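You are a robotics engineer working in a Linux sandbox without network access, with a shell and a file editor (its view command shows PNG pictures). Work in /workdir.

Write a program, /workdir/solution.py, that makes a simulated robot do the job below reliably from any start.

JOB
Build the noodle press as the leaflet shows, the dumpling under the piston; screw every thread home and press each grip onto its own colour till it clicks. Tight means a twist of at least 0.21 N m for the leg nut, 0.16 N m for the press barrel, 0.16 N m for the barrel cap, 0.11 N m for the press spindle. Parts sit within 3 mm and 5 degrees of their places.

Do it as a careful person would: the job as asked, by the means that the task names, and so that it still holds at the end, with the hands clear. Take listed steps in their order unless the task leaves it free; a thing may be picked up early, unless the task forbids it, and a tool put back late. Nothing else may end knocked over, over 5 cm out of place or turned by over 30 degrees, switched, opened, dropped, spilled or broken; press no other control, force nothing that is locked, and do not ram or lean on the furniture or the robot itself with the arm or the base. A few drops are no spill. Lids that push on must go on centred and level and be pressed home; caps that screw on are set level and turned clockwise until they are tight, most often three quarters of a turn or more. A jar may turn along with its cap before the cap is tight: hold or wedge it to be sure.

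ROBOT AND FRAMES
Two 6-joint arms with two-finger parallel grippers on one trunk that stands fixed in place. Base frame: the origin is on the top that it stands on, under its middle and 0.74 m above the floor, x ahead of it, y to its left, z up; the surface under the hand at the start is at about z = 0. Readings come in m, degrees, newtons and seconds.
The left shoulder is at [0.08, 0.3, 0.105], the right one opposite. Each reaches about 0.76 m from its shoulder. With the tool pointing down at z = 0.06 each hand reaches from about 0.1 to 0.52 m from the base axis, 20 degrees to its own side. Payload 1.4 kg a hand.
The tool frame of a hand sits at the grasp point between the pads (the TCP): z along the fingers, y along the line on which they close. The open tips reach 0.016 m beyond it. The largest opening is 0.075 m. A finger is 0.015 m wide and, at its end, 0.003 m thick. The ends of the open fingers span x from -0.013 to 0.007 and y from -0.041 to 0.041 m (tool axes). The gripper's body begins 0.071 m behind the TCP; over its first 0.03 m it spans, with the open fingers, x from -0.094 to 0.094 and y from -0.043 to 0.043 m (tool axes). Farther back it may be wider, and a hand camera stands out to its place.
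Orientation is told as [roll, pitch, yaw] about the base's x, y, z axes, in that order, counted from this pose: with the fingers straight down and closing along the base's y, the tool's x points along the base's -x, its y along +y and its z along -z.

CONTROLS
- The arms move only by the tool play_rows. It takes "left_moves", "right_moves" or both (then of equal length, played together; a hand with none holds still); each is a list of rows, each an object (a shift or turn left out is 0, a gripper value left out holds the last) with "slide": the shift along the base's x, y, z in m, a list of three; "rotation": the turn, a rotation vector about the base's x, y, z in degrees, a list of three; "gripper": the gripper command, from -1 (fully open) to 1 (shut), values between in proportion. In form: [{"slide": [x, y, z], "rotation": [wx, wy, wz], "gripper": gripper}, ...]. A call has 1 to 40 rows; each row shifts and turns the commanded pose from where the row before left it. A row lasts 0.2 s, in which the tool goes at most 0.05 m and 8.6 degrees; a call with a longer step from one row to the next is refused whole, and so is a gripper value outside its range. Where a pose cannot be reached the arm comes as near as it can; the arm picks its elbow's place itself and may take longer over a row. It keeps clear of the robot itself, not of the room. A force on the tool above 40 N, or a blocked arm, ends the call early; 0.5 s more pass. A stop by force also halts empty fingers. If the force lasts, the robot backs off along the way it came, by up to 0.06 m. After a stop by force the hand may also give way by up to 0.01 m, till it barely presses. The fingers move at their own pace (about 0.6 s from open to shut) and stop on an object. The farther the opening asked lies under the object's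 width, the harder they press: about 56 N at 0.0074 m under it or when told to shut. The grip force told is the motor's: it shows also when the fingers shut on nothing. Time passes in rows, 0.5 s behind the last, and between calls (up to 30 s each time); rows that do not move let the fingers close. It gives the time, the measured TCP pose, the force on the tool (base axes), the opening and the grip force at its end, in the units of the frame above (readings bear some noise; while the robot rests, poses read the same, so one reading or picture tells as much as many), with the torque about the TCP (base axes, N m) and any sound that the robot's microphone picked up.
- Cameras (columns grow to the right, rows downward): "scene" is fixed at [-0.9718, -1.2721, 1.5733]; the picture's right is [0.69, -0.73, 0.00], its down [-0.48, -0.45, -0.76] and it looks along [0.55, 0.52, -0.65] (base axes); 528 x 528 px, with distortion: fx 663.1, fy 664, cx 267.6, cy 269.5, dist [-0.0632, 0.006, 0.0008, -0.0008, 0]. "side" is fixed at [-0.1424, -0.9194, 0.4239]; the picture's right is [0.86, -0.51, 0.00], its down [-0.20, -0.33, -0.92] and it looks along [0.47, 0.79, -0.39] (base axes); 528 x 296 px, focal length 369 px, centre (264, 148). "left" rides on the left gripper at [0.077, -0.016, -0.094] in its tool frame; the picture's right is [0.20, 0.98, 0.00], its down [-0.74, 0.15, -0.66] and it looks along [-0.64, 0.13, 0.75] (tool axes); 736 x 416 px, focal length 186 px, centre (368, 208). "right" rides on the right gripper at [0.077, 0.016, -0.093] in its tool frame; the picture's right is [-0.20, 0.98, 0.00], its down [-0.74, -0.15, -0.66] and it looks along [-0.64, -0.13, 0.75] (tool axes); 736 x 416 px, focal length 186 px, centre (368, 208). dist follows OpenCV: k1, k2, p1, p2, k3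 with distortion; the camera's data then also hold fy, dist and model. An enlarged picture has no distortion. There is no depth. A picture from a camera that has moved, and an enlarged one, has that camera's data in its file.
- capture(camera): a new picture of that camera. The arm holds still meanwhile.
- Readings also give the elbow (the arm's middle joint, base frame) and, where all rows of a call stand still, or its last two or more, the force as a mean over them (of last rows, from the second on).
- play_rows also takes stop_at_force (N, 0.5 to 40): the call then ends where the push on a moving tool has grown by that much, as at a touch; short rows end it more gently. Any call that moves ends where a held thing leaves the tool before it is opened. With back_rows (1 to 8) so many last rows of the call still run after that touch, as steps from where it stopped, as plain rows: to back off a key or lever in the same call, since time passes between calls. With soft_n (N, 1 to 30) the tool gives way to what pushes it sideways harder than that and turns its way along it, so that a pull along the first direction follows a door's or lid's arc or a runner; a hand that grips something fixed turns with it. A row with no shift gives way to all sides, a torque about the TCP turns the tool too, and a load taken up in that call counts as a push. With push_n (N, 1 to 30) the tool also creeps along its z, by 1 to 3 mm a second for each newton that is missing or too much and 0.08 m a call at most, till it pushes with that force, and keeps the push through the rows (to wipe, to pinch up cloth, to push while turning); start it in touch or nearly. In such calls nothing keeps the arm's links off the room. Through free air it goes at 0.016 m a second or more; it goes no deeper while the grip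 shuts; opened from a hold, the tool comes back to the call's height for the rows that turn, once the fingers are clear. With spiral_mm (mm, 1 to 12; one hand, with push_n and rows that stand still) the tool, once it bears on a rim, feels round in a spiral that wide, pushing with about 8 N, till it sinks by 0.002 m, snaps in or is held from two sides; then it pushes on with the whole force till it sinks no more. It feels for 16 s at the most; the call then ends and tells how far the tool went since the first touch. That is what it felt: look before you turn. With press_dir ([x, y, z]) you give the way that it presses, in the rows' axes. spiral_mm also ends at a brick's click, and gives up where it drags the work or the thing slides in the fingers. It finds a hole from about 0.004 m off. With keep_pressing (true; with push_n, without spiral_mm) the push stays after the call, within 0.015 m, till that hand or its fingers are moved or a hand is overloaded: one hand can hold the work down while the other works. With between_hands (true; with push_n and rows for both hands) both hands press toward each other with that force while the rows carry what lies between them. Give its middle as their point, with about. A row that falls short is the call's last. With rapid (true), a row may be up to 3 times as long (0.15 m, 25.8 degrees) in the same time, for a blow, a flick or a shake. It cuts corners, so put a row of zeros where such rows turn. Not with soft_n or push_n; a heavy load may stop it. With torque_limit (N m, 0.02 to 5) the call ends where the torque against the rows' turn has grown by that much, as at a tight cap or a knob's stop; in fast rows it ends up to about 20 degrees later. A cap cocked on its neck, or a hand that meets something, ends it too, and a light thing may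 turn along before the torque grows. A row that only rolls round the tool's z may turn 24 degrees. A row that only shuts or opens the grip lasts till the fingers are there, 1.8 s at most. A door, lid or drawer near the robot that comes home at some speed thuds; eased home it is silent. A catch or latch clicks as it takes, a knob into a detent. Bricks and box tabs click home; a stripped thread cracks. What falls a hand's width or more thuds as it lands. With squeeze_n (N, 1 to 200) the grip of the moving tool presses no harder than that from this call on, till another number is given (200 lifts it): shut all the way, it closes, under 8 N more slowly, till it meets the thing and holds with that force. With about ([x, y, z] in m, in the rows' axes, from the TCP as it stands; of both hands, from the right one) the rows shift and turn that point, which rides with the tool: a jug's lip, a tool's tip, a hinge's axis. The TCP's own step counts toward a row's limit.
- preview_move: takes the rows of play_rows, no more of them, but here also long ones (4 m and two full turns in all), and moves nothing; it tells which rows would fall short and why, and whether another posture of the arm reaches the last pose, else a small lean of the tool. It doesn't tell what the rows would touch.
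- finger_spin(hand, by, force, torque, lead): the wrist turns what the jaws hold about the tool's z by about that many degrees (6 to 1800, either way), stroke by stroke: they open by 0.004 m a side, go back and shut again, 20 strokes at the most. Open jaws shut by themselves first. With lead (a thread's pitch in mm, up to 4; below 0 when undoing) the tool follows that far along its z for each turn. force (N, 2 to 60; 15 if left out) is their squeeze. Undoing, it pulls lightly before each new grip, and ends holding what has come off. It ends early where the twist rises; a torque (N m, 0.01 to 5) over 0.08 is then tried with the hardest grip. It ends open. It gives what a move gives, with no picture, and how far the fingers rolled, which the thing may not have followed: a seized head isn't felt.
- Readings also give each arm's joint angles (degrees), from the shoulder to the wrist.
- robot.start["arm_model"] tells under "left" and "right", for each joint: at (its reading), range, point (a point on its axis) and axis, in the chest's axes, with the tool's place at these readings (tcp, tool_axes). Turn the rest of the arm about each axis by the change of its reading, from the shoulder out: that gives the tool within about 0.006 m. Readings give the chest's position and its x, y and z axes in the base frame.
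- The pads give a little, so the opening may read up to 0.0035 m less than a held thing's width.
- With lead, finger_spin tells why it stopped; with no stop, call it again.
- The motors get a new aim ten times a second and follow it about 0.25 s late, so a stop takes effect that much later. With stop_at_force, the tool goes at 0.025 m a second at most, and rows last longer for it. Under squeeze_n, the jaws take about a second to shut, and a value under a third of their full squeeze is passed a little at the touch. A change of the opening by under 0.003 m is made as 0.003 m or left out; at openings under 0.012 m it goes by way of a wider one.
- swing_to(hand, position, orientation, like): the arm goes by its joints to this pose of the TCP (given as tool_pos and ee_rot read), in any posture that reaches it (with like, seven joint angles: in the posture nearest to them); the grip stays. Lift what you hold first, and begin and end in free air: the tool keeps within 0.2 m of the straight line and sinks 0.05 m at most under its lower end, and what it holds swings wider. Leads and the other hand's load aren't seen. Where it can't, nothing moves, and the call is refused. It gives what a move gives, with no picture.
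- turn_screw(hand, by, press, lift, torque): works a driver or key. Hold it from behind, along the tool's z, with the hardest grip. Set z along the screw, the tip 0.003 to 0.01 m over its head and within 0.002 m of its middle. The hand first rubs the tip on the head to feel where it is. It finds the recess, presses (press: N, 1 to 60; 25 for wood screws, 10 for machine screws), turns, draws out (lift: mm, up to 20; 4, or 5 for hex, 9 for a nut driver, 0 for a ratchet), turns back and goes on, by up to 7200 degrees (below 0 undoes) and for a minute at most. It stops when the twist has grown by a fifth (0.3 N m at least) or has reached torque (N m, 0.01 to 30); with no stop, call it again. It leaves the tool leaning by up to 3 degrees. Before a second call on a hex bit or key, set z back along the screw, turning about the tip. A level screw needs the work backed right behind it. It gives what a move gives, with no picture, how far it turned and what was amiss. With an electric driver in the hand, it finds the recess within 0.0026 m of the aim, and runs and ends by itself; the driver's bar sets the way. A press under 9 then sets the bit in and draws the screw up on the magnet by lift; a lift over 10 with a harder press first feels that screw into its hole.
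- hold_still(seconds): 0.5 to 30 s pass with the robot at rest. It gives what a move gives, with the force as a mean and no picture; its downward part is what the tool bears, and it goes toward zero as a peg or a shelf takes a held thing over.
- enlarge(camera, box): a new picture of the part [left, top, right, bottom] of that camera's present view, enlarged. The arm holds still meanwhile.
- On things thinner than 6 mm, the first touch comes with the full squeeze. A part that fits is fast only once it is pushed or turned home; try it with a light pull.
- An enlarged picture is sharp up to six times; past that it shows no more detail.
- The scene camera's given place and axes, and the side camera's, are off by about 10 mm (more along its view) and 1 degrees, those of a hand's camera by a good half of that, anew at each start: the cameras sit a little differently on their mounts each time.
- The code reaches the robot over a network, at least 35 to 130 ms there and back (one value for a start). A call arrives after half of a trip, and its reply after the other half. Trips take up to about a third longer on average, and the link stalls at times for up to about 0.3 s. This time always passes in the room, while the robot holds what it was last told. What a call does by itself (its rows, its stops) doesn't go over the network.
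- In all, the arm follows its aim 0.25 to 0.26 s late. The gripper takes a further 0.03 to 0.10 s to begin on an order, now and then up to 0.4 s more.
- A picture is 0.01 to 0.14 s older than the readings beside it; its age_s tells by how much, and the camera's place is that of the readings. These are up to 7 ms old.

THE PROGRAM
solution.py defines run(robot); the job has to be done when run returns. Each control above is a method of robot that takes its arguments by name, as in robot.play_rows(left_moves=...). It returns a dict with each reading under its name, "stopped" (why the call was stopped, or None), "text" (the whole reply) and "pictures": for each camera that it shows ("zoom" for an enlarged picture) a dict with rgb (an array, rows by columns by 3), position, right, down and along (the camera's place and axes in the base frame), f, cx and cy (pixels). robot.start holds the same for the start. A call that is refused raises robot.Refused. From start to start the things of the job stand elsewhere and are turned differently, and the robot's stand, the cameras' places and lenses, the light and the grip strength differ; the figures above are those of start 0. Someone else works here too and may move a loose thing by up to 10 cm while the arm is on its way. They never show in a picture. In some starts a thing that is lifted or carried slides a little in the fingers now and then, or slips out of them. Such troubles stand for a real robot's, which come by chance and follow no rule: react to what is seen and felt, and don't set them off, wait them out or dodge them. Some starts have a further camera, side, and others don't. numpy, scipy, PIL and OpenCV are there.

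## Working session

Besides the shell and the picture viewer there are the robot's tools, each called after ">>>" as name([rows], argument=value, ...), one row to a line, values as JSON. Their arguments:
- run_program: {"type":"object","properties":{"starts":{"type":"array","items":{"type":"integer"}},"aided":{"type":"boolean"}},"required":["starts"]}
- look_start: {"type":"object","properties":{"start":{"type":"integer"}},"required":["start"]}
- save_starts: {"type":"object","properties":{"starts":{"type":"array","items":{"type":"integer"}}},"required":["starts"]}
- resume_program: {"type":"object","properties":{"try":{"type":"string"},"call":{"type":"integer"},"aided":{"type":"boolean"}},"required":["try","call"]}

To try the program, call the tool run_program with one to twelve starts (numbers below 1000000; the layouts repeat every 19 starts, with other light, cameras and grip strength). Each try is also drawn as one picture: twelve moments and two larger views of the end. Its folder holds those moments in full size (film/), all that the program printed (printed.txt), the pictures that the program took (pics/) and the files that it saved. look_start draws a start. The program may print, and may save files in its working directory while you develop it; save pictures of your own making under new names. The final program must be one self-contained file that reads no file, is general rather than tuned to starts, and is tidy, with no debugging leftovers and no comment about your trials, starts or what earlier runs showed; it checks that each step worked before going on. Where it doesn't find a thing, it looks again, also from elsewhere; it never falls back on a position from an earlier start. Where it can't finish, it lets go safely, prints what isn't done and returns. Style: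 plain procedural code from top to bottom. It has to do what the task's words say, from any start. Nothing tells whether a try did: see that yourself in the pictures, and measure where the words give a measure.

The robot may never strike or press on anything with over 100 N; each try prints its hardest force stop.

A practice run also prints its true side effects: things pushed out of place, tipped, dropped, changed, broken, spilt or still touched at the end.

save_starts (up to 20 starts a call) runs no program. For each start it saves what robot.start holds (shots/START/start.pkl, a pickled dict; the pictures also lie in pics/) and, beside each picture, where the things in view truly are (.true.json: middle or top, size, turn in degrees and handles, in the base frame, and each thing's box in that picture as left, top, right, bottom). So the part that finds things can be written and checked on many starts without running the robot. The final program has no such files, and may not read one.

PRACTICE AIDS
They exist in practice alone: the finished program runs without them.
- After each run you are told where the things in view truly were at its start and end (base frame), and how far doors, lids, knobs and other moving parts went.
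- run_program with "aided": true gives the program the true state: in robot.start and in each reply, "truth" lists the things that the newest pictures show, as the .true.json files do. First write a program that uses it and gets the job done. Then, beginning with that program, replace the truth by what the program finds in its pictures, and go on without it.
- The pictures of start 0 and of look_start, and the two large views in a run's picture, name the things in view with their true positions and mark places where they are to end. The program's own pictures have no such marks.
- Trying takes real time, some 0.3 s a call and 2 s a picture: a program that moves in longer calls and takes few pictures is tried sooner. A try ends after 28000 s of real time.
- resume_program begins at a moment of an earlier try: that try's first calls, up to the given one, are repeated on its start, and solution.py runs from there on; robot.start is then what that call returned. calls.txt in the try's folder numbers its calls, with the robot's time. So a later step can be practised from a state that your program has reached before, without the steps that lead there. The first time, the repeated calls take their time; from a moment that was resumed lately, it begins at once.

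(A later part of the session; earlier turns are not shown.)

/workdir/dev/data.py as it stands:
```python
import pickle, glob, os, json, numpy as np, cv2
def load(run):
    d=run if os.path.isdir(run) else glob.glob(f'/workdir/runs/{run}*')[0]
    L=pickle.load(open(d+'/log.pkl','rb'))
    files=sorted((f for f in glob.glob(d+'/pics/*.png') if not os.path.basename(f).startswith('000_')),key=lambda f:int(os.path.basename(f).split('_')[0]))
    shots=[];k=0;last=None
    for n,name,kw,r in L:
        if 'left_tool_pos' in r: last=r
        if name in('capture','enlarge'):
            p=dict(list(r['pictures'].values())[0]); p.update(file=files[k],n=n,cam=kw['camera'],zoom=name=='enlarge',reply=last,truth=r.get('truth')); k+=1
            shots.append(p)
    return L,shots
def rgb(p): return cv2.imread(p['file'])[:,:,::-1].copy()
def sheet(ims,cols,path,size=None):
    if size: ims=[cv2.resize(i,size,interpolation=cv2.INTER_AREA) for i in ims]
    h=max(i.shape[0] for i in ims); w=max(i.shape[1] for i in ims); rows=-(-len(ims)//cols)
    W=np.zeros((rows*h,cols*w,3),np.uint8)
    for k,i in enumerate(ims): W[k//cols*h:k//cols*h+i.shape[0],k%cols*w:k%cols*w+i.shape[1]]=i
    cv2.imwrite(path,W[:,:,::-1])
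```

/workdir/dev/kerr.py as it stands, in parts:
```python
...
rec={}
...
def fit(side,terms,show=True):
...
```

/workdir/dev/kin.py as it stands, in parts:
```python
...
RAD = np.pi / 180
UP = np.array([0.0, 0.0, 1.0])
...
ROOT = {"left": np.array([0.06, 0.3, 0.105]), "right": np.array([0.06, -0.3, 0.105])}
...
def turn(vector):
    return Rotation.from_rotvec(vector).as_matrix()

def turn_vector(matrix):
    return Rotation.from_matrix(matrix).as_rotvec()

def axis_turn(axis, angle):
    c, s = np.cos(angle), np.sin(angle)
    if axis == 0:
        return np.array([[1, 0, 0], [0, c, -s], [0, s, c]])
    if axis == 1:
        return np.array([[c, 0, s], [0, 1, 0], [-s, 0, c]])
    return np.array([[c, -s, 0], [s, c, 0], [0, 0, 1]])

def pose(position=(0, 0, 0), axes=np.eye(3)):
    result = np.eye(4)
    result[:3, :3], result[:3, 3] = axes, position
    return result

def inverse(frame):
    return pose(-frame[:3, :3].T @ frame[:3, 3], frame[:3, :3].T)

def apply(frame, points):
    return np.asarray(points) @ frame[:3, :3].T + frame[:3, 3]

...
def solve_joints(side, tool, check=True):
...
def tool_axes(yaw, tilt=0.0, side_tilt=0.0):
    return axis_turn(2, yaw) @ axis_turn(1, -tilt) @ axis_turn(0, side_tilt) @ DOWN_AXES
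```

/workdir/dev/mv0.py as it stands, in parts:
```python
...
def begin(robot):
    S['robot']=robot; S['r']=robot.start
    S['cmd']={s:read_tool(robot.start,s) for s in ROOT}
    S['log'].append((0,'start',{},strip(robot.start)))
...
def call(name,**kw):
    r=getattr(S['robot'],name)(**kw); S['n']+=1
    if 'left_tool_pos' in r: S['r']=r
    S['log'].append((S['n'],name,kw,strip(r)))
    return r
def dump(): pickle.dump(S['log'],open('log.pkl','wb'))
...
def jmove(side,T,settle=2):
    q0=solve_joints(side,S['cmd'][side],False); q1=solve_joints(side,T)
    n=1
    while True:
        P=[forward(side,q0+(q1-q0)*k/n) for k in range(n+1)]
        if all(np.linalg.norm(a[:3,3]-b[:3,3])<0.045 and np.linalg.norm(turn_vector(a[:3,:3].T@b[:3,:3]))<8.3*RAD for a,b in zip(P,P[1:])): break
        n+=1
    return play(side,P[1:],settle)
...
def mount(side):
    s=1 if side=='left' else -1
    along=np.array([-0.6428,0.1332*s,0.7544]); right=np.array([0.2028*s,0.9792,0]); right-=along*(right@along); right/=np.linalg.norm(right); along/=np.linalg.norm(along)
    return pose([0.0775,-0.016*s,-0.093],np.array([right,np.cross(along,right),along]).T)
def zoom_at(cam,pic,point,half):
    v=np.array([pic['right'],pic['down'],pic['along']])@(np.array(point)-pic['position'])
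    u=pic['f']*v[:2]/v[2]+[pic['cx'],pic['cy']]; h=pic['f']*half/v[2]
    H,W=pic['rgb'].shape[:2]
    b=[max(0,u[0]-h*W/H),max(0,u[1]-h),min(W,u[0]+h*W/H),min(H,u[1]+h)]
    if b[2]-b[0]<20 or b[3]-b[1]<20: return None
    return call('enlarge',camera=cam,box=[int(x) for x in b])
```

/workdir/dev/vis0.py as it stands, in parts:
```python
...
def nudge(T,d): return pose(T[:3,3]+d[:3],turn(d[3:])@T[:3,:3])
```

```bash
cd /workdir/dev; cat > kerr2.py <<'EOF'
from kerr import *
for side in ROOT:
    r=fit(side,['off','grav'])
    for (q,dq,tau,C,C0),e in zip(rec[side],r):
        print((q/RAD).round(0),(C[:3,3]*1000).round(0),e[:3].round(1),(e[3:]/4).round(2))
EOF
python3 kerr2.py
```

```text
left ['off', 'grav'] rms mm [1.473 5.122 1.912] deg [0.361 0.286 0.145]
  mount [-6.372 -3.414  7.104] [ 0.043 -0.177  0.147]
   off [-0.311  2.734 -4.314  2.159  2.703 -0.357]
   grav [-0.    -0.103  0.67   0.183  0.276 -0.598]
[-40.  -0.   4. -19.   1.   6.] [195. 153. 232.] [1.2 2.1 1.1] [ 0.17  0.06 -0.09]
[-44. -21.  11.  -5.  14. -75.] [254. 292. 322.] [ 0.4  4.9 -3. ] [0.21 0.05 0.22]
[ 11. -22.  24.  -9. -24. -43.] [146. 341. 219.] [ 0.7 -7.3 -1.6] [-0.05 -0.16 -0.14]
[ 13.  11.  -8.  -5. -17. -47.] [279. 389. 241.] [ 1.4 -8.5  3.6] [-0.3   0.16  0.11]
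[-20. -24.  28.  -5.   2. -80.] [221. 365. 243.] [ 0.5 -1.1 -2.2] [-0.05 -0.3   0.12]
[-29. -11.  22. -19. -22.  31.] [145. 140. 243.] [ 1.2  0.5 -0.2] [ 0.36 -0.21  0.15]
[ -3. -27.  32. -27.  -3.  72.] [246. 166. 225.] [ 1.7 -6.5 -1.1] [ 0.07 -0.71 -0.17]
[  4.  17. -20.  -7.  13.  66.] [408. 228. 244.] [ 2.3 -8.3  4.4] [-0.46  0.06  0.03]
[-29.  11. -13.  -7. -24.  59.] [251.  45. 314.] [ 0.1 -1.6  1.3] [0.66 0.22 0.04]
[-29. -25.  24.  -7.   7. -10.] [121. 284. 244.] [-0.2  0.2 -3. ] [-0.03 -0.14  0.12]
[-43. -14.   4. -10. -20. -82.] [277. 216. 273.] [ 0.1  6.3 -1.8] [0.56 0.02 0.14]
[-41.  11. -10. -14.  11. -26.] [278. 184. 254.] [1.  1.4 1.9] [ 0.22  0.39 -0.22]
[-14. -15.  13. -10.   3. -83.] [278. 365. 278.] [-1.1 -1.8 -0.4] [-0.15 -0.27 -0.05]
[-33.   4.  -8. -10. -16.  44.] [203.  73. 301.] [0.4 0.8 0.7] [0.54 0.08 0.07]
[-30.   9.   7.  -9.  29. -32.] [272. 268. 254.] [ 2.4 -1.3  1.8] [ 0.11 -0.08  0.06]
[-41. -10.  11. -13.  -7.  10.] [141. 173. 249.] [ 1.1  3.3 -0.7] [ 0.4  -0.09  0.02]
[-27.  -1.  11. -37.  -9. -28.] [284. 217. 193.] [ 0.4 -0.9  2. ] [ 0.06  0.08 -0.06]
[ 19. -30.  28. -26.  -9.  22.] [191. 261. 226.] [ 2.2 -9.5 -1.8] [-0.26 -0.89 -0.24]
[-54.  -2.   6. -20.  10.  38.] [143.  80. 222.] [ 2.3  4.3 -0.2] [ 0.28 -0.02 -0.19]
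[-27.  -3.   9.  -8.  11. -72.] [303. 310. 275.] [ 0.4 -0.3  0.8] [ 0.08 -0.03  0.04]
[-49.  11.  -3.  -8.  -8. -10.] [193. 142. 238.] [2.8 2.9 1.8] [ 0.79 -0.07 -0.08]
[-36.  10. -16.  -7. -11. -48.] [302. 201. 268.] [0.5 2.2 1.6] [ 0.65  0.49 -0.01]
[  5. -13.   5. -11.   5. -23.] [197. 342. 277.] [-0.9 -6.9 -1.1] [-0.49 -0.23 -0.18]
[  8. -11.  10.  -9. -11. -89.] [269. 426. 252.] [-0.1 -6.6  0.3] [-0.09 -0.1  -0.04]
[-42. -25.  26. -23.  10. -40.] [200. 282. 230.] [ 2.9  3.3 -2.4] [-0.04 -0.02 -0.04]
[-28. -18.  15. -23. -12. -46.] [234. 269. 235.] [-0.5  1.5 -1.3] [-0.02 -0.11 -0.07]
[ 26. -14.   7. -17. -14. -39.] [192. 399. 257.] [ -0.  -11.   -1.4] [-0.62 -0.57  0.23]
[-37. -18.  21. -12. -22. -33.] [158. 252. 226.] [ 1.4  3.6 -1.1] [ 0.48  0.14 -0.04]
[ 19.   2.  10. -20. -17.  26.] [286. 273. 231.] [  3.1 -10.7   3.6] [-0.1  -0.15 -0.03]
[-24.  -5.   2. -17.  21.  74.] [294. 110. 246.] [-0.4 -2.6  0.4] [ 0.02 -0.18 -0.36]
[-27.   7.  -1.  -4. -19.  59.] [233.  67. 282.] [ 2.  -1.1  1.2] [ 0.41 -0.13  0.27]
right ['off', 'grav'] rms mm [1.432 2.1   0.829] deg [0.314 0.277 0.151]
  mount [ 5.42   1.198 -4.279] [-0.299  0.357 -0.046]
   off [-0.175 -1.538  2.542 -1.718  0.446  0.269]
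   grav [ 0.     0.072 -0.204  0.548  0.803  5.233]
[ 10. -16.  10.  -6.  21. -22.] [ 140. -198.  302.] [-1.   1.6 -0.1] [-0.32 -0.19 -0.17]
[  3.  -2.   2. -20. -12. -89.] [ 379. -172.  277.] [-0.8  0.   0.5] [-0.   -0.02  0.24]
[-38.   8.  -6.  -9.  21. -26.] [ 278. -361.  289.] [-1.  -3.   0.3] [ 0.34 -0.22 -0.12]
[ 23.  10.   3. -10. -25.  61.] [ 324. -320.  275.] [-1.5  0.3  0.1] [-0.14 -0.21 -0.12]
[ 44. -12.  14. -21.   4. -20.] [ 121. -147.  242.] [-1.3  3.2 -1.4] [-0.72 -0.42 -0.09]
[-43. -16.  26.  -8.  22.  18.] [ 109. -342.  228.] [-0.6 -1.9  0.5] [ 0.27 -0.29 -0.07]
[ 19.   2.  -3.  -9.  -2. -35.] [ 225. -151.  270.] [-0.3  1.4 -0.4] [-0.31  0.01 -0.01]
[ 39.   8.  -4. -10.  -6.  29.] [ 248. -215.  255.] [-1.3  2.3 -1.1] [-0.3  -0.09 -0.06]
[-52. -12.  11. -18.  18.  24.] [ 134. -424.  242.] [-0.5 -3.1  0.2] [ 0.47 -0.09  0.06]
[-49. -12.   2. -14.   6.  39.] [ 119. -460.  280.] [-0.4 -3.7 -0.3] [ 0.41 -0.21 -0.15]
[-68.  -6.  15.  -8.  24. -17.] [ 173. -386.  273.] [-4.2 -2.9 -0.7] [ 0.19 -0.92  0.16]
[  0.   3.  -4. -10.  26. -60.] [ 300. -162.  338.] [ 0.3  1.  -0.7] [-0.14  0.16  0.07]
[  1. -27.  19.  -7. -12. -40.] [ 153. -220.  252.] [ 0.1 -0.3  1.6] [ 0.02  0.06 -0.16]
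[ 20. -14.  19. -18. -12.  30.] [ 190. -315.  241.] [-0.3  1.5  1. ] [-0.31  0.04 -0.03]
[-12. -12.  15. -30. -10. -10.] [ 232. -311.  223.] [ 0.5 -1.4  0.6] [0.02 0.03 0.22]
[ 43.   9.  -6. -15.  18.  16.] [ 213. -148.  238.] [-2.4  3.8 -0.9] [-0.66 -0.37  0.04]
[-66. -23.  17. -14.  26.  89.] [  63. -518.  240.] [-2.1 -2.8 -0.8] [ 0.42 -0.42 -0.03]
[  0. -24.  11.  -7.   2. -33.] [ 151. -213.  294.] [-0.7  0.2  0.9] [-0.07 -0.18  0.06]
[ 33.  17. -26.  -5.  -4. -17.] [ 245. -123.  281.] [-0.9  3.2 -1.1] [-0.41 -0.03  0.09]
[-24.  -1.  12. -12. -24.  51.] [ 171. -471.  271.] [-2.8 -1.6 -1.1] [ 0.11 -0.47 -0.01]
[-23.  22. -35.  -7.   4. -34.] [ 367. -339.  303.] [-1.1 -2.9 -0.3] [ 0.02 -0.25 -0.14]
[-59. -26.  15.  -8.  10. -35.] [ 181. -325.  295.] [-3.2 -3.5  1.3] [ 0.38 -0.45 -0.  ]
[  8.  -7.  17.  -7.  11. -15.] [ 161. -222.  251.] [-0.3  1.4 -0.3] [-0.28 -0.32 -0.11]
[ -8.  12. -13. -12.  -8. -59.] [ 375. -235.  256.] [-0.9 -0.4  0.5] [ 0.15 -0.1   0.23]
[ 16. -19.  12. -16.  -5.  49.] [ 213. -349.  279.] [-0.   1.4  1.1] [-0.35  0.   -0.08]
[-18. -15.  14. -25.  -5.  -9.] [ 210. -318.  237.] [ 0.7 -1.5  0.9] [0.05 0.08 0.23]
[ 47. -15.  18. -27.   4.  -6.] [ 128. -169.  223.] [-2.   4.1 -0.6] [-0.76 -0.39  0.22]
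[-45. -15.  16. -11.   9.  92.] [ 125. -531.  250.] [-1.9 -1.1 -0.2] [ 0.08 -0.24  0.04]
[ 13. -31.  30.  -6.  24.  64.] [ 152. -348.  202.] [-1.6  1.3  1.9] [-0.3  -0.06 -0.06]
[  4.  11. -21. -10.  19.  32.] [ 306. -309.  277.] [0.4 2.  0.4] [-0.12  0.05  0.33]
[-25. -13.   2.  -7. -11.  21.] [ 140. -387.  294.] [-1.9 -1.1 -0.7] [ 0.09 -0.47  0.29]
[-25. -17.  24. -28.  20.  46.] [ 182. -414.  195.] [-0.1 -0.8  0.4] [ 0.23  0.   -0.18]
[-21.  -2.   5. -12.   9. -25.] [ 246. -287.  268.] [-0.3 -1.   0. ] [ 0.05 -0.08  0.04]
[ 12.   8. -21.  -6.  10.  47.] [ 309. -318.  295.] [ 0.2 -0.1 -1.3] [ 0.03 -0.1   0.01]
[ -8.  16.  -7.  -6.   3. -32.] [ 305. -251.  244.] [-0.3  0.  -0.1] [ 0.05 -0.03  0.26]
[ -2.  -5.  10. -11.   6.  70.] [ 255. -412.  241.] [-1.   0.2  0.5] [-0.21  0.14 -0.22]
```

```bash
cd /workdir/dev; cat > kerr3.py <<'EOF'
from kerr import *
def fit2(side,terms,show=True):
    R=rec[side]
    size={'root':6,'links':15,'tilts':15}
    o={};k=6
    for t in terms: o[t]=slice(k,k+size.get(t,6)); k+=size.get(t,6)
    def feats(q,dq,tau): return {'off':np.ones(6),'grav':tau*.3,'sgn':np.tanh(tau/0.05),'dir':dq,'lin':q,'sin':np.sin(q),'cos':np.cos(q),'sin2':np.sin(2*q),'cos2':np.cos(2*q)}
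    def res(x,raw=False):
        out=[]
        for q,dq,tau,C,C0 in R:
            f=feats(q,dq,tau); qq=q+sum(f[t]*x[o[t]] for t in terms if t in f)
            T=pose(ROOT[side])
            if 'root' in o: T=nudge(T,x[o['root']]*[.3,.3,.3,1,1,1])
            for j in range(6):
                l=LINKS[j].copy()
                if j and 'links' in o: l=l+x[o['links']][3*j-3:3*j]*.1
                T=T@pose(l)
                if j and 'tilts' in o: T=T@pose(axes=turn(x[o['tilts']][3*j-3:3*j]*.3))
                T=T@pose(axes=axis_turn(JOINT_AXIS[j],qq[j]))
            Cm=T@pose(WRIST_TO_TCP,DOWN_AXES)@nudge(mount(side),x[:6])
            out.append(np.r_[(C[:3,3]-Cm[:3,3])*1000,turn_vector(C[:3,:3]@Cm[:3,:3].T)/RAD*4])
        if raw: return np.array(out)
        return np.r_[np.ravel(out),x[:3]/0.005*.3,x[3:6]/0.01*.3,x[6:]/0.03*.3]
    s=least_squares(res,np.zeros(k),loss='soft_l1',f_scale=0.5,max_nfev=15); r=res(s.x,True)
    print(side,terms,'rms mm',np.sqrt((r[:,:3]**2).mean(0)),'deg',np.sqrt((r[:,3:]**2).mean(0))/4)
    if show:
        print('  mount',s.x[:3]*1000,s.x[3:6]/RAD)
        for t in terms: print('  ',t,s.x[o[t]]*([300,300,300,57.3,57.3,57.3] if t=='root' else 100 if t=='links' else 57.3*.3 if t in('tilts','grav') else 57.3))
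    return r
if __name__=='__main__':
  for side in ROOT:
    for terms in (['off','root'],['off','root','grav'],['off','root','grav','dir','sgn'],['off','root','grav','dir','links'],['off','root','grav','dir','sin','cos'],['off','root','grav','dir','links','tilts']):
        fit2(side,terms)
EOF
time python3 kerr3.py
```

```text
left ['off', 'root'] rms mm [0.453 0.525 0.36 ] deg [0.179 0.168 0.134]
  mount [-5.848 -4.002  5.091] [ 0.121 -0.237  0.101]
   off [-0.402  0.384 -0.563  4.091  2.373  0.156]
   root [14.226 -2.139 -8.574  0.352 -0.662 -0.402]
left ['off', 'root', 'grav'] rms mm [0.457 0.535 0.369] deg [0.149 0.134 0.132]
  mount [-5.879 -4.345  5.147] [ 0.139 -0.233  0.002]
   off [-0.394  0.082  0.361  3.06   2.379  0.052]
   root [14.313 -2.182 -4.471  0.345 -0.696 -0.403]
   grav [0.    0.026 0.041 0.42  0.273 0.004]
left ['off', 'root', 'grav', 'dir', 'sgn'] rms mm [0.434 0.468 0.226] deg [0.084 0.073 0.109]
  mount [-5.74  -4.149  6.411] [ 0.174 -0.218  0.107]
   off [-0.386  0.158 -0.665  4.044  2.345  0.125]
   root [14.605 -2.356 -7.756  0.283 -0.829 -0.386]
   grav [-0.     0.037  0.15   0.315  0.492 -0.   ]
   dir [-0.033 -0.062 -0.031 -0.024  0.017 -0.053]
   sgn [-0.     0.158 -0.665  0.11   0.173  0.124]
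left ['off', 'root', 'grav', 'dir', 'links'] rms mm [0.421 0.414 0.221] deg [0.1   0.079 0.112]
  mount [-5.722 -4.119  4.634] [ 0.159 -0.209  0.112]
   off [-0.358  0.329  0.078  3.332  2.356  0.076]
   root [14.673 -2.495 -5.474  0.252 -0.813 -0.358]
   grav [0.    0.034 0.003 0.585 1.345 0.07 ]
   dir [-0.028 -0.055 -0.025 -0.041 -0.04  -0.063]
   links [-0.143 -0.109 -0.59   0.165 -0.109 -0.403  0.13  -0.109  1.587 -0.533 -0.109  0.086 -0.533  0.097 -1.503]
left ['off', 'root', 'grav', 'dir', 'sin', 'cos'] rms mm [0.412 0.428 0.244] deg [0.094 0.079 0.1  ]
  mount [-5.663 -4.116  6.378] [ 0.166 -0.235  0.11 ]
   off [-0.254  1.327 -1.153  3.181  2.758  0.091]
   root [14.581 -2.589 -6.592  0.279 -0.813 -0.254]
   grav [0.    0.047 0.127 0.481 0.098 0.03 ]
   dir [-0.055 -0.05  -0.022 -0.044 -0.014 -0.063]
   sin [ 0.134 -0.038 -0.079 -0.202 -0.643 -0.047]
   cos [-0.211 -1.155  0.287  0.608 -0.436  0.001]
left ['off', 'root', 'grav', 'dir', 'links', 'tilts'] rms mm [0.434 0.371 0.255] deg [0.136 0.086 0.107]
  mount [-5.879 -4.325  5.813] [ 0.16  -0.248  0.046]
   off [-0.327  0.301  0.085  2.672  2.073  0.012]
   root [14.669 -2.412 -5.324  0.253 -0.789 -0.335]
   grav [0.    0.031 0.06  0.428 0.161 0.003]
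   dir [-0.025 -0.049 -0.026 -0.044 -0.149 -0.06 ]
   links [-0.491 -0.25  -0.589  0.142 -0.251 -0.431 -0.532 -0.252  1.703 -0.234 -0.248  0.631 -0.235  0.214 -0.115]
   tilts [-0.14   0.027 -0.027 -0.002  0.008 -0.095  0.085  0.239 -0.026  0.186  0.23   0.079  0.186 -0.028  0.001]
right ['off', 'root'] rms mm [0.686 0.665 0.612] deg [0.176 0.235 0.156]
  mount [ 4.895  1.446 -2.961] [-0.265  0.417 -0.06 ]
   off [-0.126 -0.084  0.519 -1.15   0.522  0.32 ]
   root [-3.334 -0.116 -1.262 -0.167 -0.573 -0.126]
right ['off', 'root', 'grav'] rms mm [0.619 0.608 0.471] deg [0.111 0.154 0.148]
  mount [ 4.987  1.336 -1.893] [-0.293  0.417 -0.053]
   off [-0.105 -0.482  1.107 -1.72   0.514  0.297]
   root [-2.867 -0.196  1.57  -0.146 -0.738 -0.105]
   grav [-0.     0.073  0.002  0.655  1.546  0.428]
right ['off', 'root', 'grav', 'dir', 'sgn'] rms mm [0.596 0.516 0.439] deg [0.105 0.134 0.108]
  mount [ 5.075  1.382 -1.518] [-0.303  0.364 -0.058]
   off [-0.11  -0.181  0.685 -1.681  0.5    0.325]
   root [-2.973 -0.046  1.833 -0.123 -0.756 -0.11 ]
   grav [ 0.     0.061 -0.069  0.361  0.207  0.001]
   dir [-0.067  0.035  0.017 -0.02  -0.078 -0.071]
   sgn [-0.    -0.181  0.685  0.122  0.141  0.21 ]
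right ['off', 'root', 'grav', 'dir', 'links'] rms mm [0.593 0.505 0.428] deg [0.093 0.149 0.107]
  mount [ 4.976  1.441 -1.507] [-0.296  0.378 -0.05 ]
   off [-0.064 -0.338  0.463 -1.057  0.518  0.235]
   root [-2.946 -0.162  1.89  -0.161 -0.728 -0.064]
   grav [ 0.     0.069 -0.036  0.764  1.167  0.103]
   dir [-0.067  0.015 -0.    -0.035 -0.078 -0.081]
   links [ 0.47   0.005  0.213 -0.527  0.005  0.437  0.841  0.005 -0.84  -0.589  0.005 -3.002 -0.589 -0.518  0.537]
right ['off', 'root', 'grav', 'dir', 'sin', 'cos'] rms mm [0.613 0.51  0.461] deg [0.105 0.14  0.09 ]
  mount [ 5.017  1.282 -1.667] [-0.316  0.36  -0.103]
   off [-0.043 -0.566  0.951 -0.929  0.737  0.222]
   root [-2.752 -0.168  1.498 -0.14  -0.75  -0.044]
   grav [-0.     0.148 -0.007  0.658  0.043  0.02 ]
   dir [-0.098  0.02   0.004 -0.034 -0.069 -0.066]
   sin [ 0.148 -0.614 -0.027  0.493 -0.551 -0.036]
   cos [-0.117 -0.245  0.129 -0.623 -0.238  0.076]
right ['off', 'root', 'grav', 'dir', 'links', 'tilts'] rms mm [0.589 0.501 0.429] deg [0.09  0.146 0.097]
  mount [ 4.956  1.472 -1.507] [-0.296  0.37  -0.035]
   off [-0.158 -0.32   0.483 -0.937  0.598  0.092]
   root [-2.962 -0.176  1.941 -0.159 -0.736 -0.158]
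   grav [-0.     0.072 -0.046  0.772  1.071  0.111]
   dir [-0.064  0.018 -0.001 -0.049 -0.08  -0.076]
   links [ 0.449  0.246  0.218 -0.528  0.247  0.392  1.07   0.246 -0.725 -0.655  0.243 -3.026 -0.66  -0.764  0.537]
   tilts [ 0.03  -0.029 -0.017 -0.168  0.043  0.112 -0.072 -0.081  0.214  0.053 -0.106  0.004  0.053  0.045  0.008]
real	0m36.187s
user	0m42.749s
sys	0m0.116s
```

```bash
cd /workdir
cat > solution.py <<'EOF'
import sys; sys.path.insert(0,'/workdir/dev')
from mv0 import *
def aim(side,eye,target):
    best=None
    al=np.array(target)-eye; al/=np.linalg.norm(al)
    for roll in np.arange(0,360,10):
        r=np.cross(al,UP); r/=np.linalg.norm(r); r=turn(al*roll*RAD)@r
        T=pose(eye,np.array([r,np.cross(al,r),al]).T)
        for up in (25,):
            T2=T@pose(axes=axis_turn(0,-up*RAD))@inverse(mount(side))
            q=solve_joints(side,T2)
            if q is not None and T2[2,3]>0.12 and (best is None or abs(q[5])<best[0]): best=(abs(q[5]),T2)
    return best and best[1]
def run(robot):
    begin(robot)
    jmove('right',pose([0.3,-0.3,0.16],tool_axes(0)))
    jmove('left',pose([0.3,0.3,0.16],tool_axes(0)))
    P=np.array([0.3,-0.08,0.14])
    for eye in ([0.25,0.2,0.14],[0.22,0.17,0.25]):
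        T=aim('left',np.array(eye),P+[0,0,0.05]); print(T)
        if T is None: continue
        jmove('left',T)
        for yaw,st in ((0,0),(45,0),(90,0),(135,0),(-45,0),(-70,0),(0,45),(0,80),(90,0)):
            R=tool_axes(yaw*RAD) if st==0 else axis_turn(0,st*RAD)@tool_axes(yaw*RAD)
            G=pose(P,R)
            if solve_joints('right',G) is None: print('no',yaw,st); continue
            jmove('right',G,3)
            r=call('capture',camera='left')
            zoom_at('left',r['pictures']['left'],apply(G,[-0.01,0,-0.03]),0.075)
            call('enlarge',camera='side',box=[180,40,358,190])
    jmove('right',pose([0.2,-0.45,0.1],tool_axes(-50*RAD,-20*RAD)))
    jmove('left',pose([0.3,0.45,0.15],tool_axes(50*RAD,-10*RAD)))
    for g in (-1,-0.5,0,0.5,1):
        r=call('play_rows',left_moves=[{'gripper':g}]*4,right_moves=[{'gripper':g}]*4); print(g,r['left_finger_gap'],r['right_finger_gap'])
        for s in ROOT:
            call('capture',camera=s); call('enlarge',camera=s,box=[200,150,554,350])
    dump()
EOF
```

```text
(no output)
```

>>> run_program(starts=[0])

```text
start 0: the program crashed; ended at 75 s after 77 calls; force stops 0; side effects: none; picture: runs/006_start0/film.png
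truly, at the start (base frame, m): press base middle [0.271, -0.11, 0.018], turned -90.0 degrees; noodle dish middle [0.197, 0.315, 0.014], turned 89.0 degrees; press leg middle [0.377, -0.289, 0.054], turned -90.0 degrees; press leg middle [0.377, -0.339, 0.054], turned -90.0 degrees; press leg middle [0.377, -0.389, 0.054], turned -90.0 degrees; press top plate middle [0.161, 0.113, 0.009], turned -107.0 degrees; noodle die middle [0.176, -0.401, 0.008], turned -166.0 degrees; rice dumpling middle [0.484, 0.149, 0.02], turned 95.0 degrees; press piston middle [0.246, -0.279, 0.015], turned -157.0 degrees; leg nut middle [0.416, -0.161, 0.007], turned 70.0 degrees; leg nut middle [0.004, -0.213, 0.007], turned 132.0 degrees; leg nut middle [0.032, -0.11, 0.007], turned -141.0 degrees; press barrel middle [0.343, 0.299, 0.039], turned 100.0 degrees; barrel cap middle [0.2, -0.536, 0.014], turned -172.0 degrees; press spindle middle [0.377, -0.449, 0.046], turned 0.0 degrees; red spindle grip middle [0.272, -0.39, 0.011], turned -85.0 degrees
truly, at the end (base frame, m): press base middle [0.271, -0.11, 0.018], turned -90.0 degrees; noodle dish middle [0.197, 0.315, 0.014], turned 89.0 degrees; press leg middle [0.377, -0.289, 0.054], turned -90.0 degrees; press leg middle [0.377, -0.339, 0.054], turned -90.0 degrees; press leg middle [0.377, -0.389, 0.054], turned -90.0 degrees; press top plate middle [0.161, 0.113, 0.009], turned -107.0 degrees; noodle die middle [0.176, -0.401, 0.008], turned -166.0 degrees; rice dumpling middle [0.484, 0.149, 0.02], turned 95.0 degrees; press piston middle [0.246, -0.279, 0.015], turned -157.0 degrees; leg nut middle [0.416, -0.161, 0.007], turned 70.0 degrees; leg nut middle [0.004, -0.213, 0.007], turned 132.0 degrees; leg nut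 middle [0.032, -0.11, 0.007], turned -141.0 degrees; press barrel middle [0.343, 0.299, 0.039], turned 100.0 degrees; barrel cap middle [0.2, -0.536, 0.014], turned -172.0 degrees; press spindle middle [0.377, -0.449, 0.046], turned 0.0 degrees; red spindle grip middle [0.272, -0.39, 0.011], turned -85.0 degrees
[[-0.30922471  0.95024036  0.03772706  0.29267738]
 [ 0.05409459  0.05718278 -0.99689714  0.10401116]
 [-0.94944924 -0.3062244  -0.06908519  0.2022578 ]
 [ 0.          0.          0.          1.        ]]
[[-0.69444167  0.71593555  0.07202122  0.29197217]
 [ 0.23241115  0.31790246 -0.91919698  0.07158926]
 [-0.68098151 -0.62159015 -0.38715612  0.25682511]
 [ 0.          0.          0.          1.        ]]
Traceback (most recent call last):
  File "solution.py", line 32, in run
    jmove('left',pose([0.3,0.45,0.15],tool_axes(50*RAD,-10*RAD)))
    ~~~~~^^^^^^^^^^^^^^^^^^^^^^^^^^^^^^^^^^^^^^^^^^^^^^^^^^^^^^^^
  File "/workdir/dev/mv0.py", line 35, in jmove
    P=[forward(side,q0+(q1-q0)*k/n) for k in range(n+1)]
                        ~~^~~
TypeError: unsupported operand type(s) for -: 'NoneType' and 'float'
```

```bash
cd /workdir/dev; python3 - <<'EOF'
from data import *
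L,sh=load('006')
z=[p for p in sh if p['cam']=='left' and not p['zoom']]
print([p['n'] for p in z])
sheet([rgb(p)[:300,170:570] for p in z[:9]]+[rgb(p)[100:400,170:570] for p in z[-5::2]],4,'/workdir/pics/a.png')
EOF
```

```text
Traceback (most recent call last):
  File "<stdin>", line 2, in <module>
  File "/workdir/dev/data.py", line 4, in load
    L=pickle.load(open(d+'/log.pkl','rb'))
                  ~~~~^^^^^^^^^^^^^^^^^^^
FileNotFoundError: [Errno 2] No such file or directory: '/workdir/runs/006_start0/log.pkl'
```

View /workdir/pics/a.png

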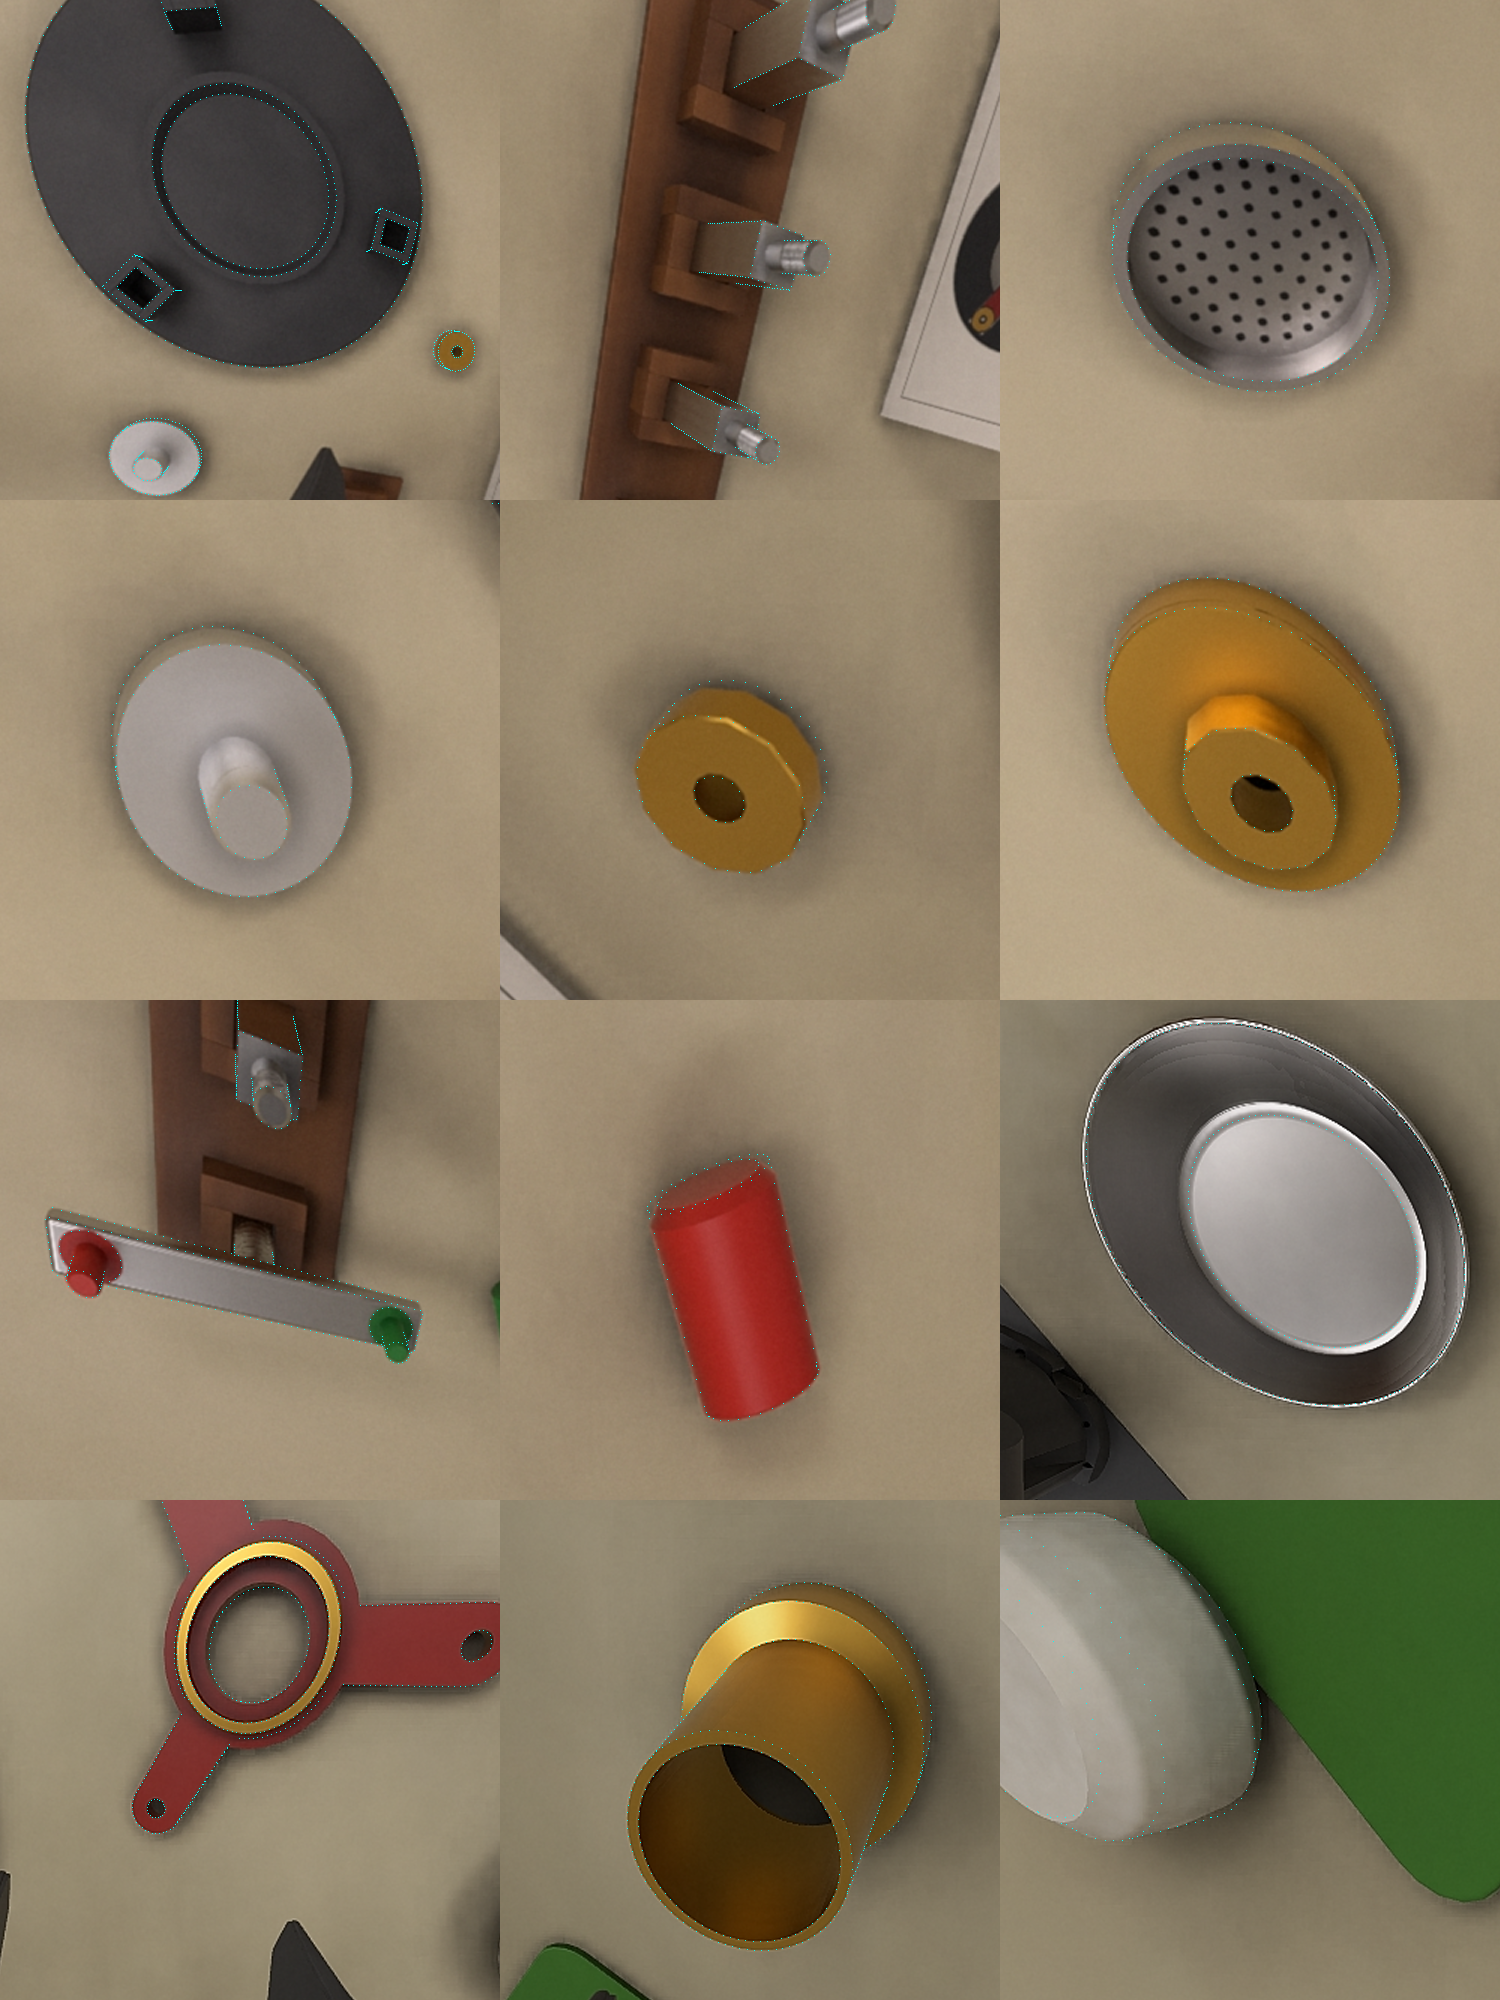

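```bash
cd /workdir; sed -i "s|jmove('left',pose(\[0.3,0.45,0.15\],tool_axes(50\*RAD,-10\*RAD)))|jmove('left',pose([0.3,0.5,0.1],tool_axes(50*RAD,-10*RAD)))|; s|def run(robot):|def run(robot):\n    try: work(robot)\n    finally: dump()\ndef work(robot):|" solution.py; cd dev; python3 -c "
from kin import *
print(solve_joints('left',pose([0.3,0.5,0.1],tool_axes(50*RAD,-10*RAD))))"
```

```text
[ 0.72805302  0.4903539  -0.21504928 -0.10255727 -0.02502672  0.14244445]
```

>>> run_program(starts=[0])

```text
start 0: the program ran to its end; ended at 88 s after 103 calls; force stops 0; side effects: none; picture: runs/007_start0/film.png
truly, at the start (base frame, m): press base middle [0.271, -0.11, 0.018], turned -90.0 degrees; noodle dish middle [0.197, 0.315, 0.014], turned 89.0 degrees; press leg middle [0.377, -0.289, 0.054], turned -90.0 degrees; press leg middle [0.377, -0.339, 0.054], turned -90.0 degrees; press leg middle [0.377, -0.389, 0.054], turned -90.0 degrees; press top plate middle [0.161, 0.113, 0.009], turned -107.0 degrees; noodle die middle [0.176, -0.401, 0.008], turned -166.0 degrees; rice dumpling middle [0.484, 0.149, 0.02], turned 95.0 degrees; press piston middle [0.246, -0.279, 0.015], turned -157.0 degrees; leg nut middle [0.416, -0.161, 0.007], turned 70.0 degrees; leg nut middle [0.004, -0.213, 0.007], turned 132.0 degrees; leg nut middle [0.032, -0.11, 0.007], turned -141.0 degrees; press barrel middle [0.343, 0.299, 0.039], turned 100.0 degrees; barrel cap middle [0.2, -0.536, 0.014], turned -172.0 degrees; press spindle middle [0.377, -0.449, 0.046], turned 0.0 degrees; red spindle grip middle [0.272, -0.39, 0.011], turned -85.0 degrees
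truly, at the end (base frame, m): press base middle [0.271, -0.11, 0.018], turned -90.0 degrees; noodle dish middle [0.197, 0.315, 0.014], turned 89.0 degrees; press leg middle [0.377, -0.289, 0.054], turned -90.0 degrees; press leg middle [0.377, -0.339, 0.054], turned -90.0 degrees; press leg middle [0.377, -0.389, 0.054], turned -90.0 degrees; press top plate middle [0.161, 0.113, 0.009], turned -107.0 degrees; noodle die middle [0.176, -0.401, 0.008], turned -166.0 degrees; rice dumpling middle [0.484, 0.149, 0.02], turned 95.0 degrees; press piston middle [0.246, -0.279, 0.015], turned -157.0 degrees; leg nut middle [0.416, -0.161, 0.007], turned 70.0 degrees; leg nut middle [0.004, -0.213, 0.007], turned 132.0 degrees; leg nut middle [0.032, -0.11, 0.007], turned -141.0 degrees; press barrel middle [0.343, 0.299, 0.039], turned 100.0 degrees; barrel cap middle [0.2, -0.536, 0.014], turned -172.0 degrees; press spindle middle [0.377, -0.449, 0.046], turned 0.0 degrees; red spindle grip middle [0.272, -0.39, 0.011], turned -85.0 degrees
[[-0.30922471  0.95024036  0.03772706  0.29267738]
 [ 0.05409459  0.05718278 -0.99689714  0.10401116]
 [-0.94944924 -0.3062244  -0.06908519  0.2022578 ]
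 [ 0.          0.          0.          1.        ]]
[[-0.69444167  0.71593555  0.07202122  0.29197217]
 [ 0.23241115  0.31790246 -0.91919698  0.07158926]
 [-0.68098151 -0.62159015 -0.38715612  0.25682511]
 [ 0.          0.          0.          1.        ]]
-1 0.075 0.075
-0.5 0.0559 0.0559
0 0.0381 0.0381
0.5 0.019 0.019
1 0.0 0.0
```

```bash
cd /workdir/dev; rm ../pics/a.png; python3 - <<'EOF'
from data import *
L,sh=load('007')
z=[p for p in sh if p['cam']=='left' and p['zoom']]
print([p['n'] for p in z])
sheet([cv2.convertScaleAbs(rgb(p)[:,120:620],alpha=1.5) for p in z[:8]]+[cv2.convertScaleAbs(rgb(p)[:,120:620],alpha=1.5) for p in z[-5:-4]],3,'/workdir/pics/a.png')
EOF
```

```text
[6, 10, 14, 18, 22, 26, 30, 34, 38, 43, 47, 51, 55, 59, 63, 67, 71, 75, 81, 86, 91, 96, 101]
```

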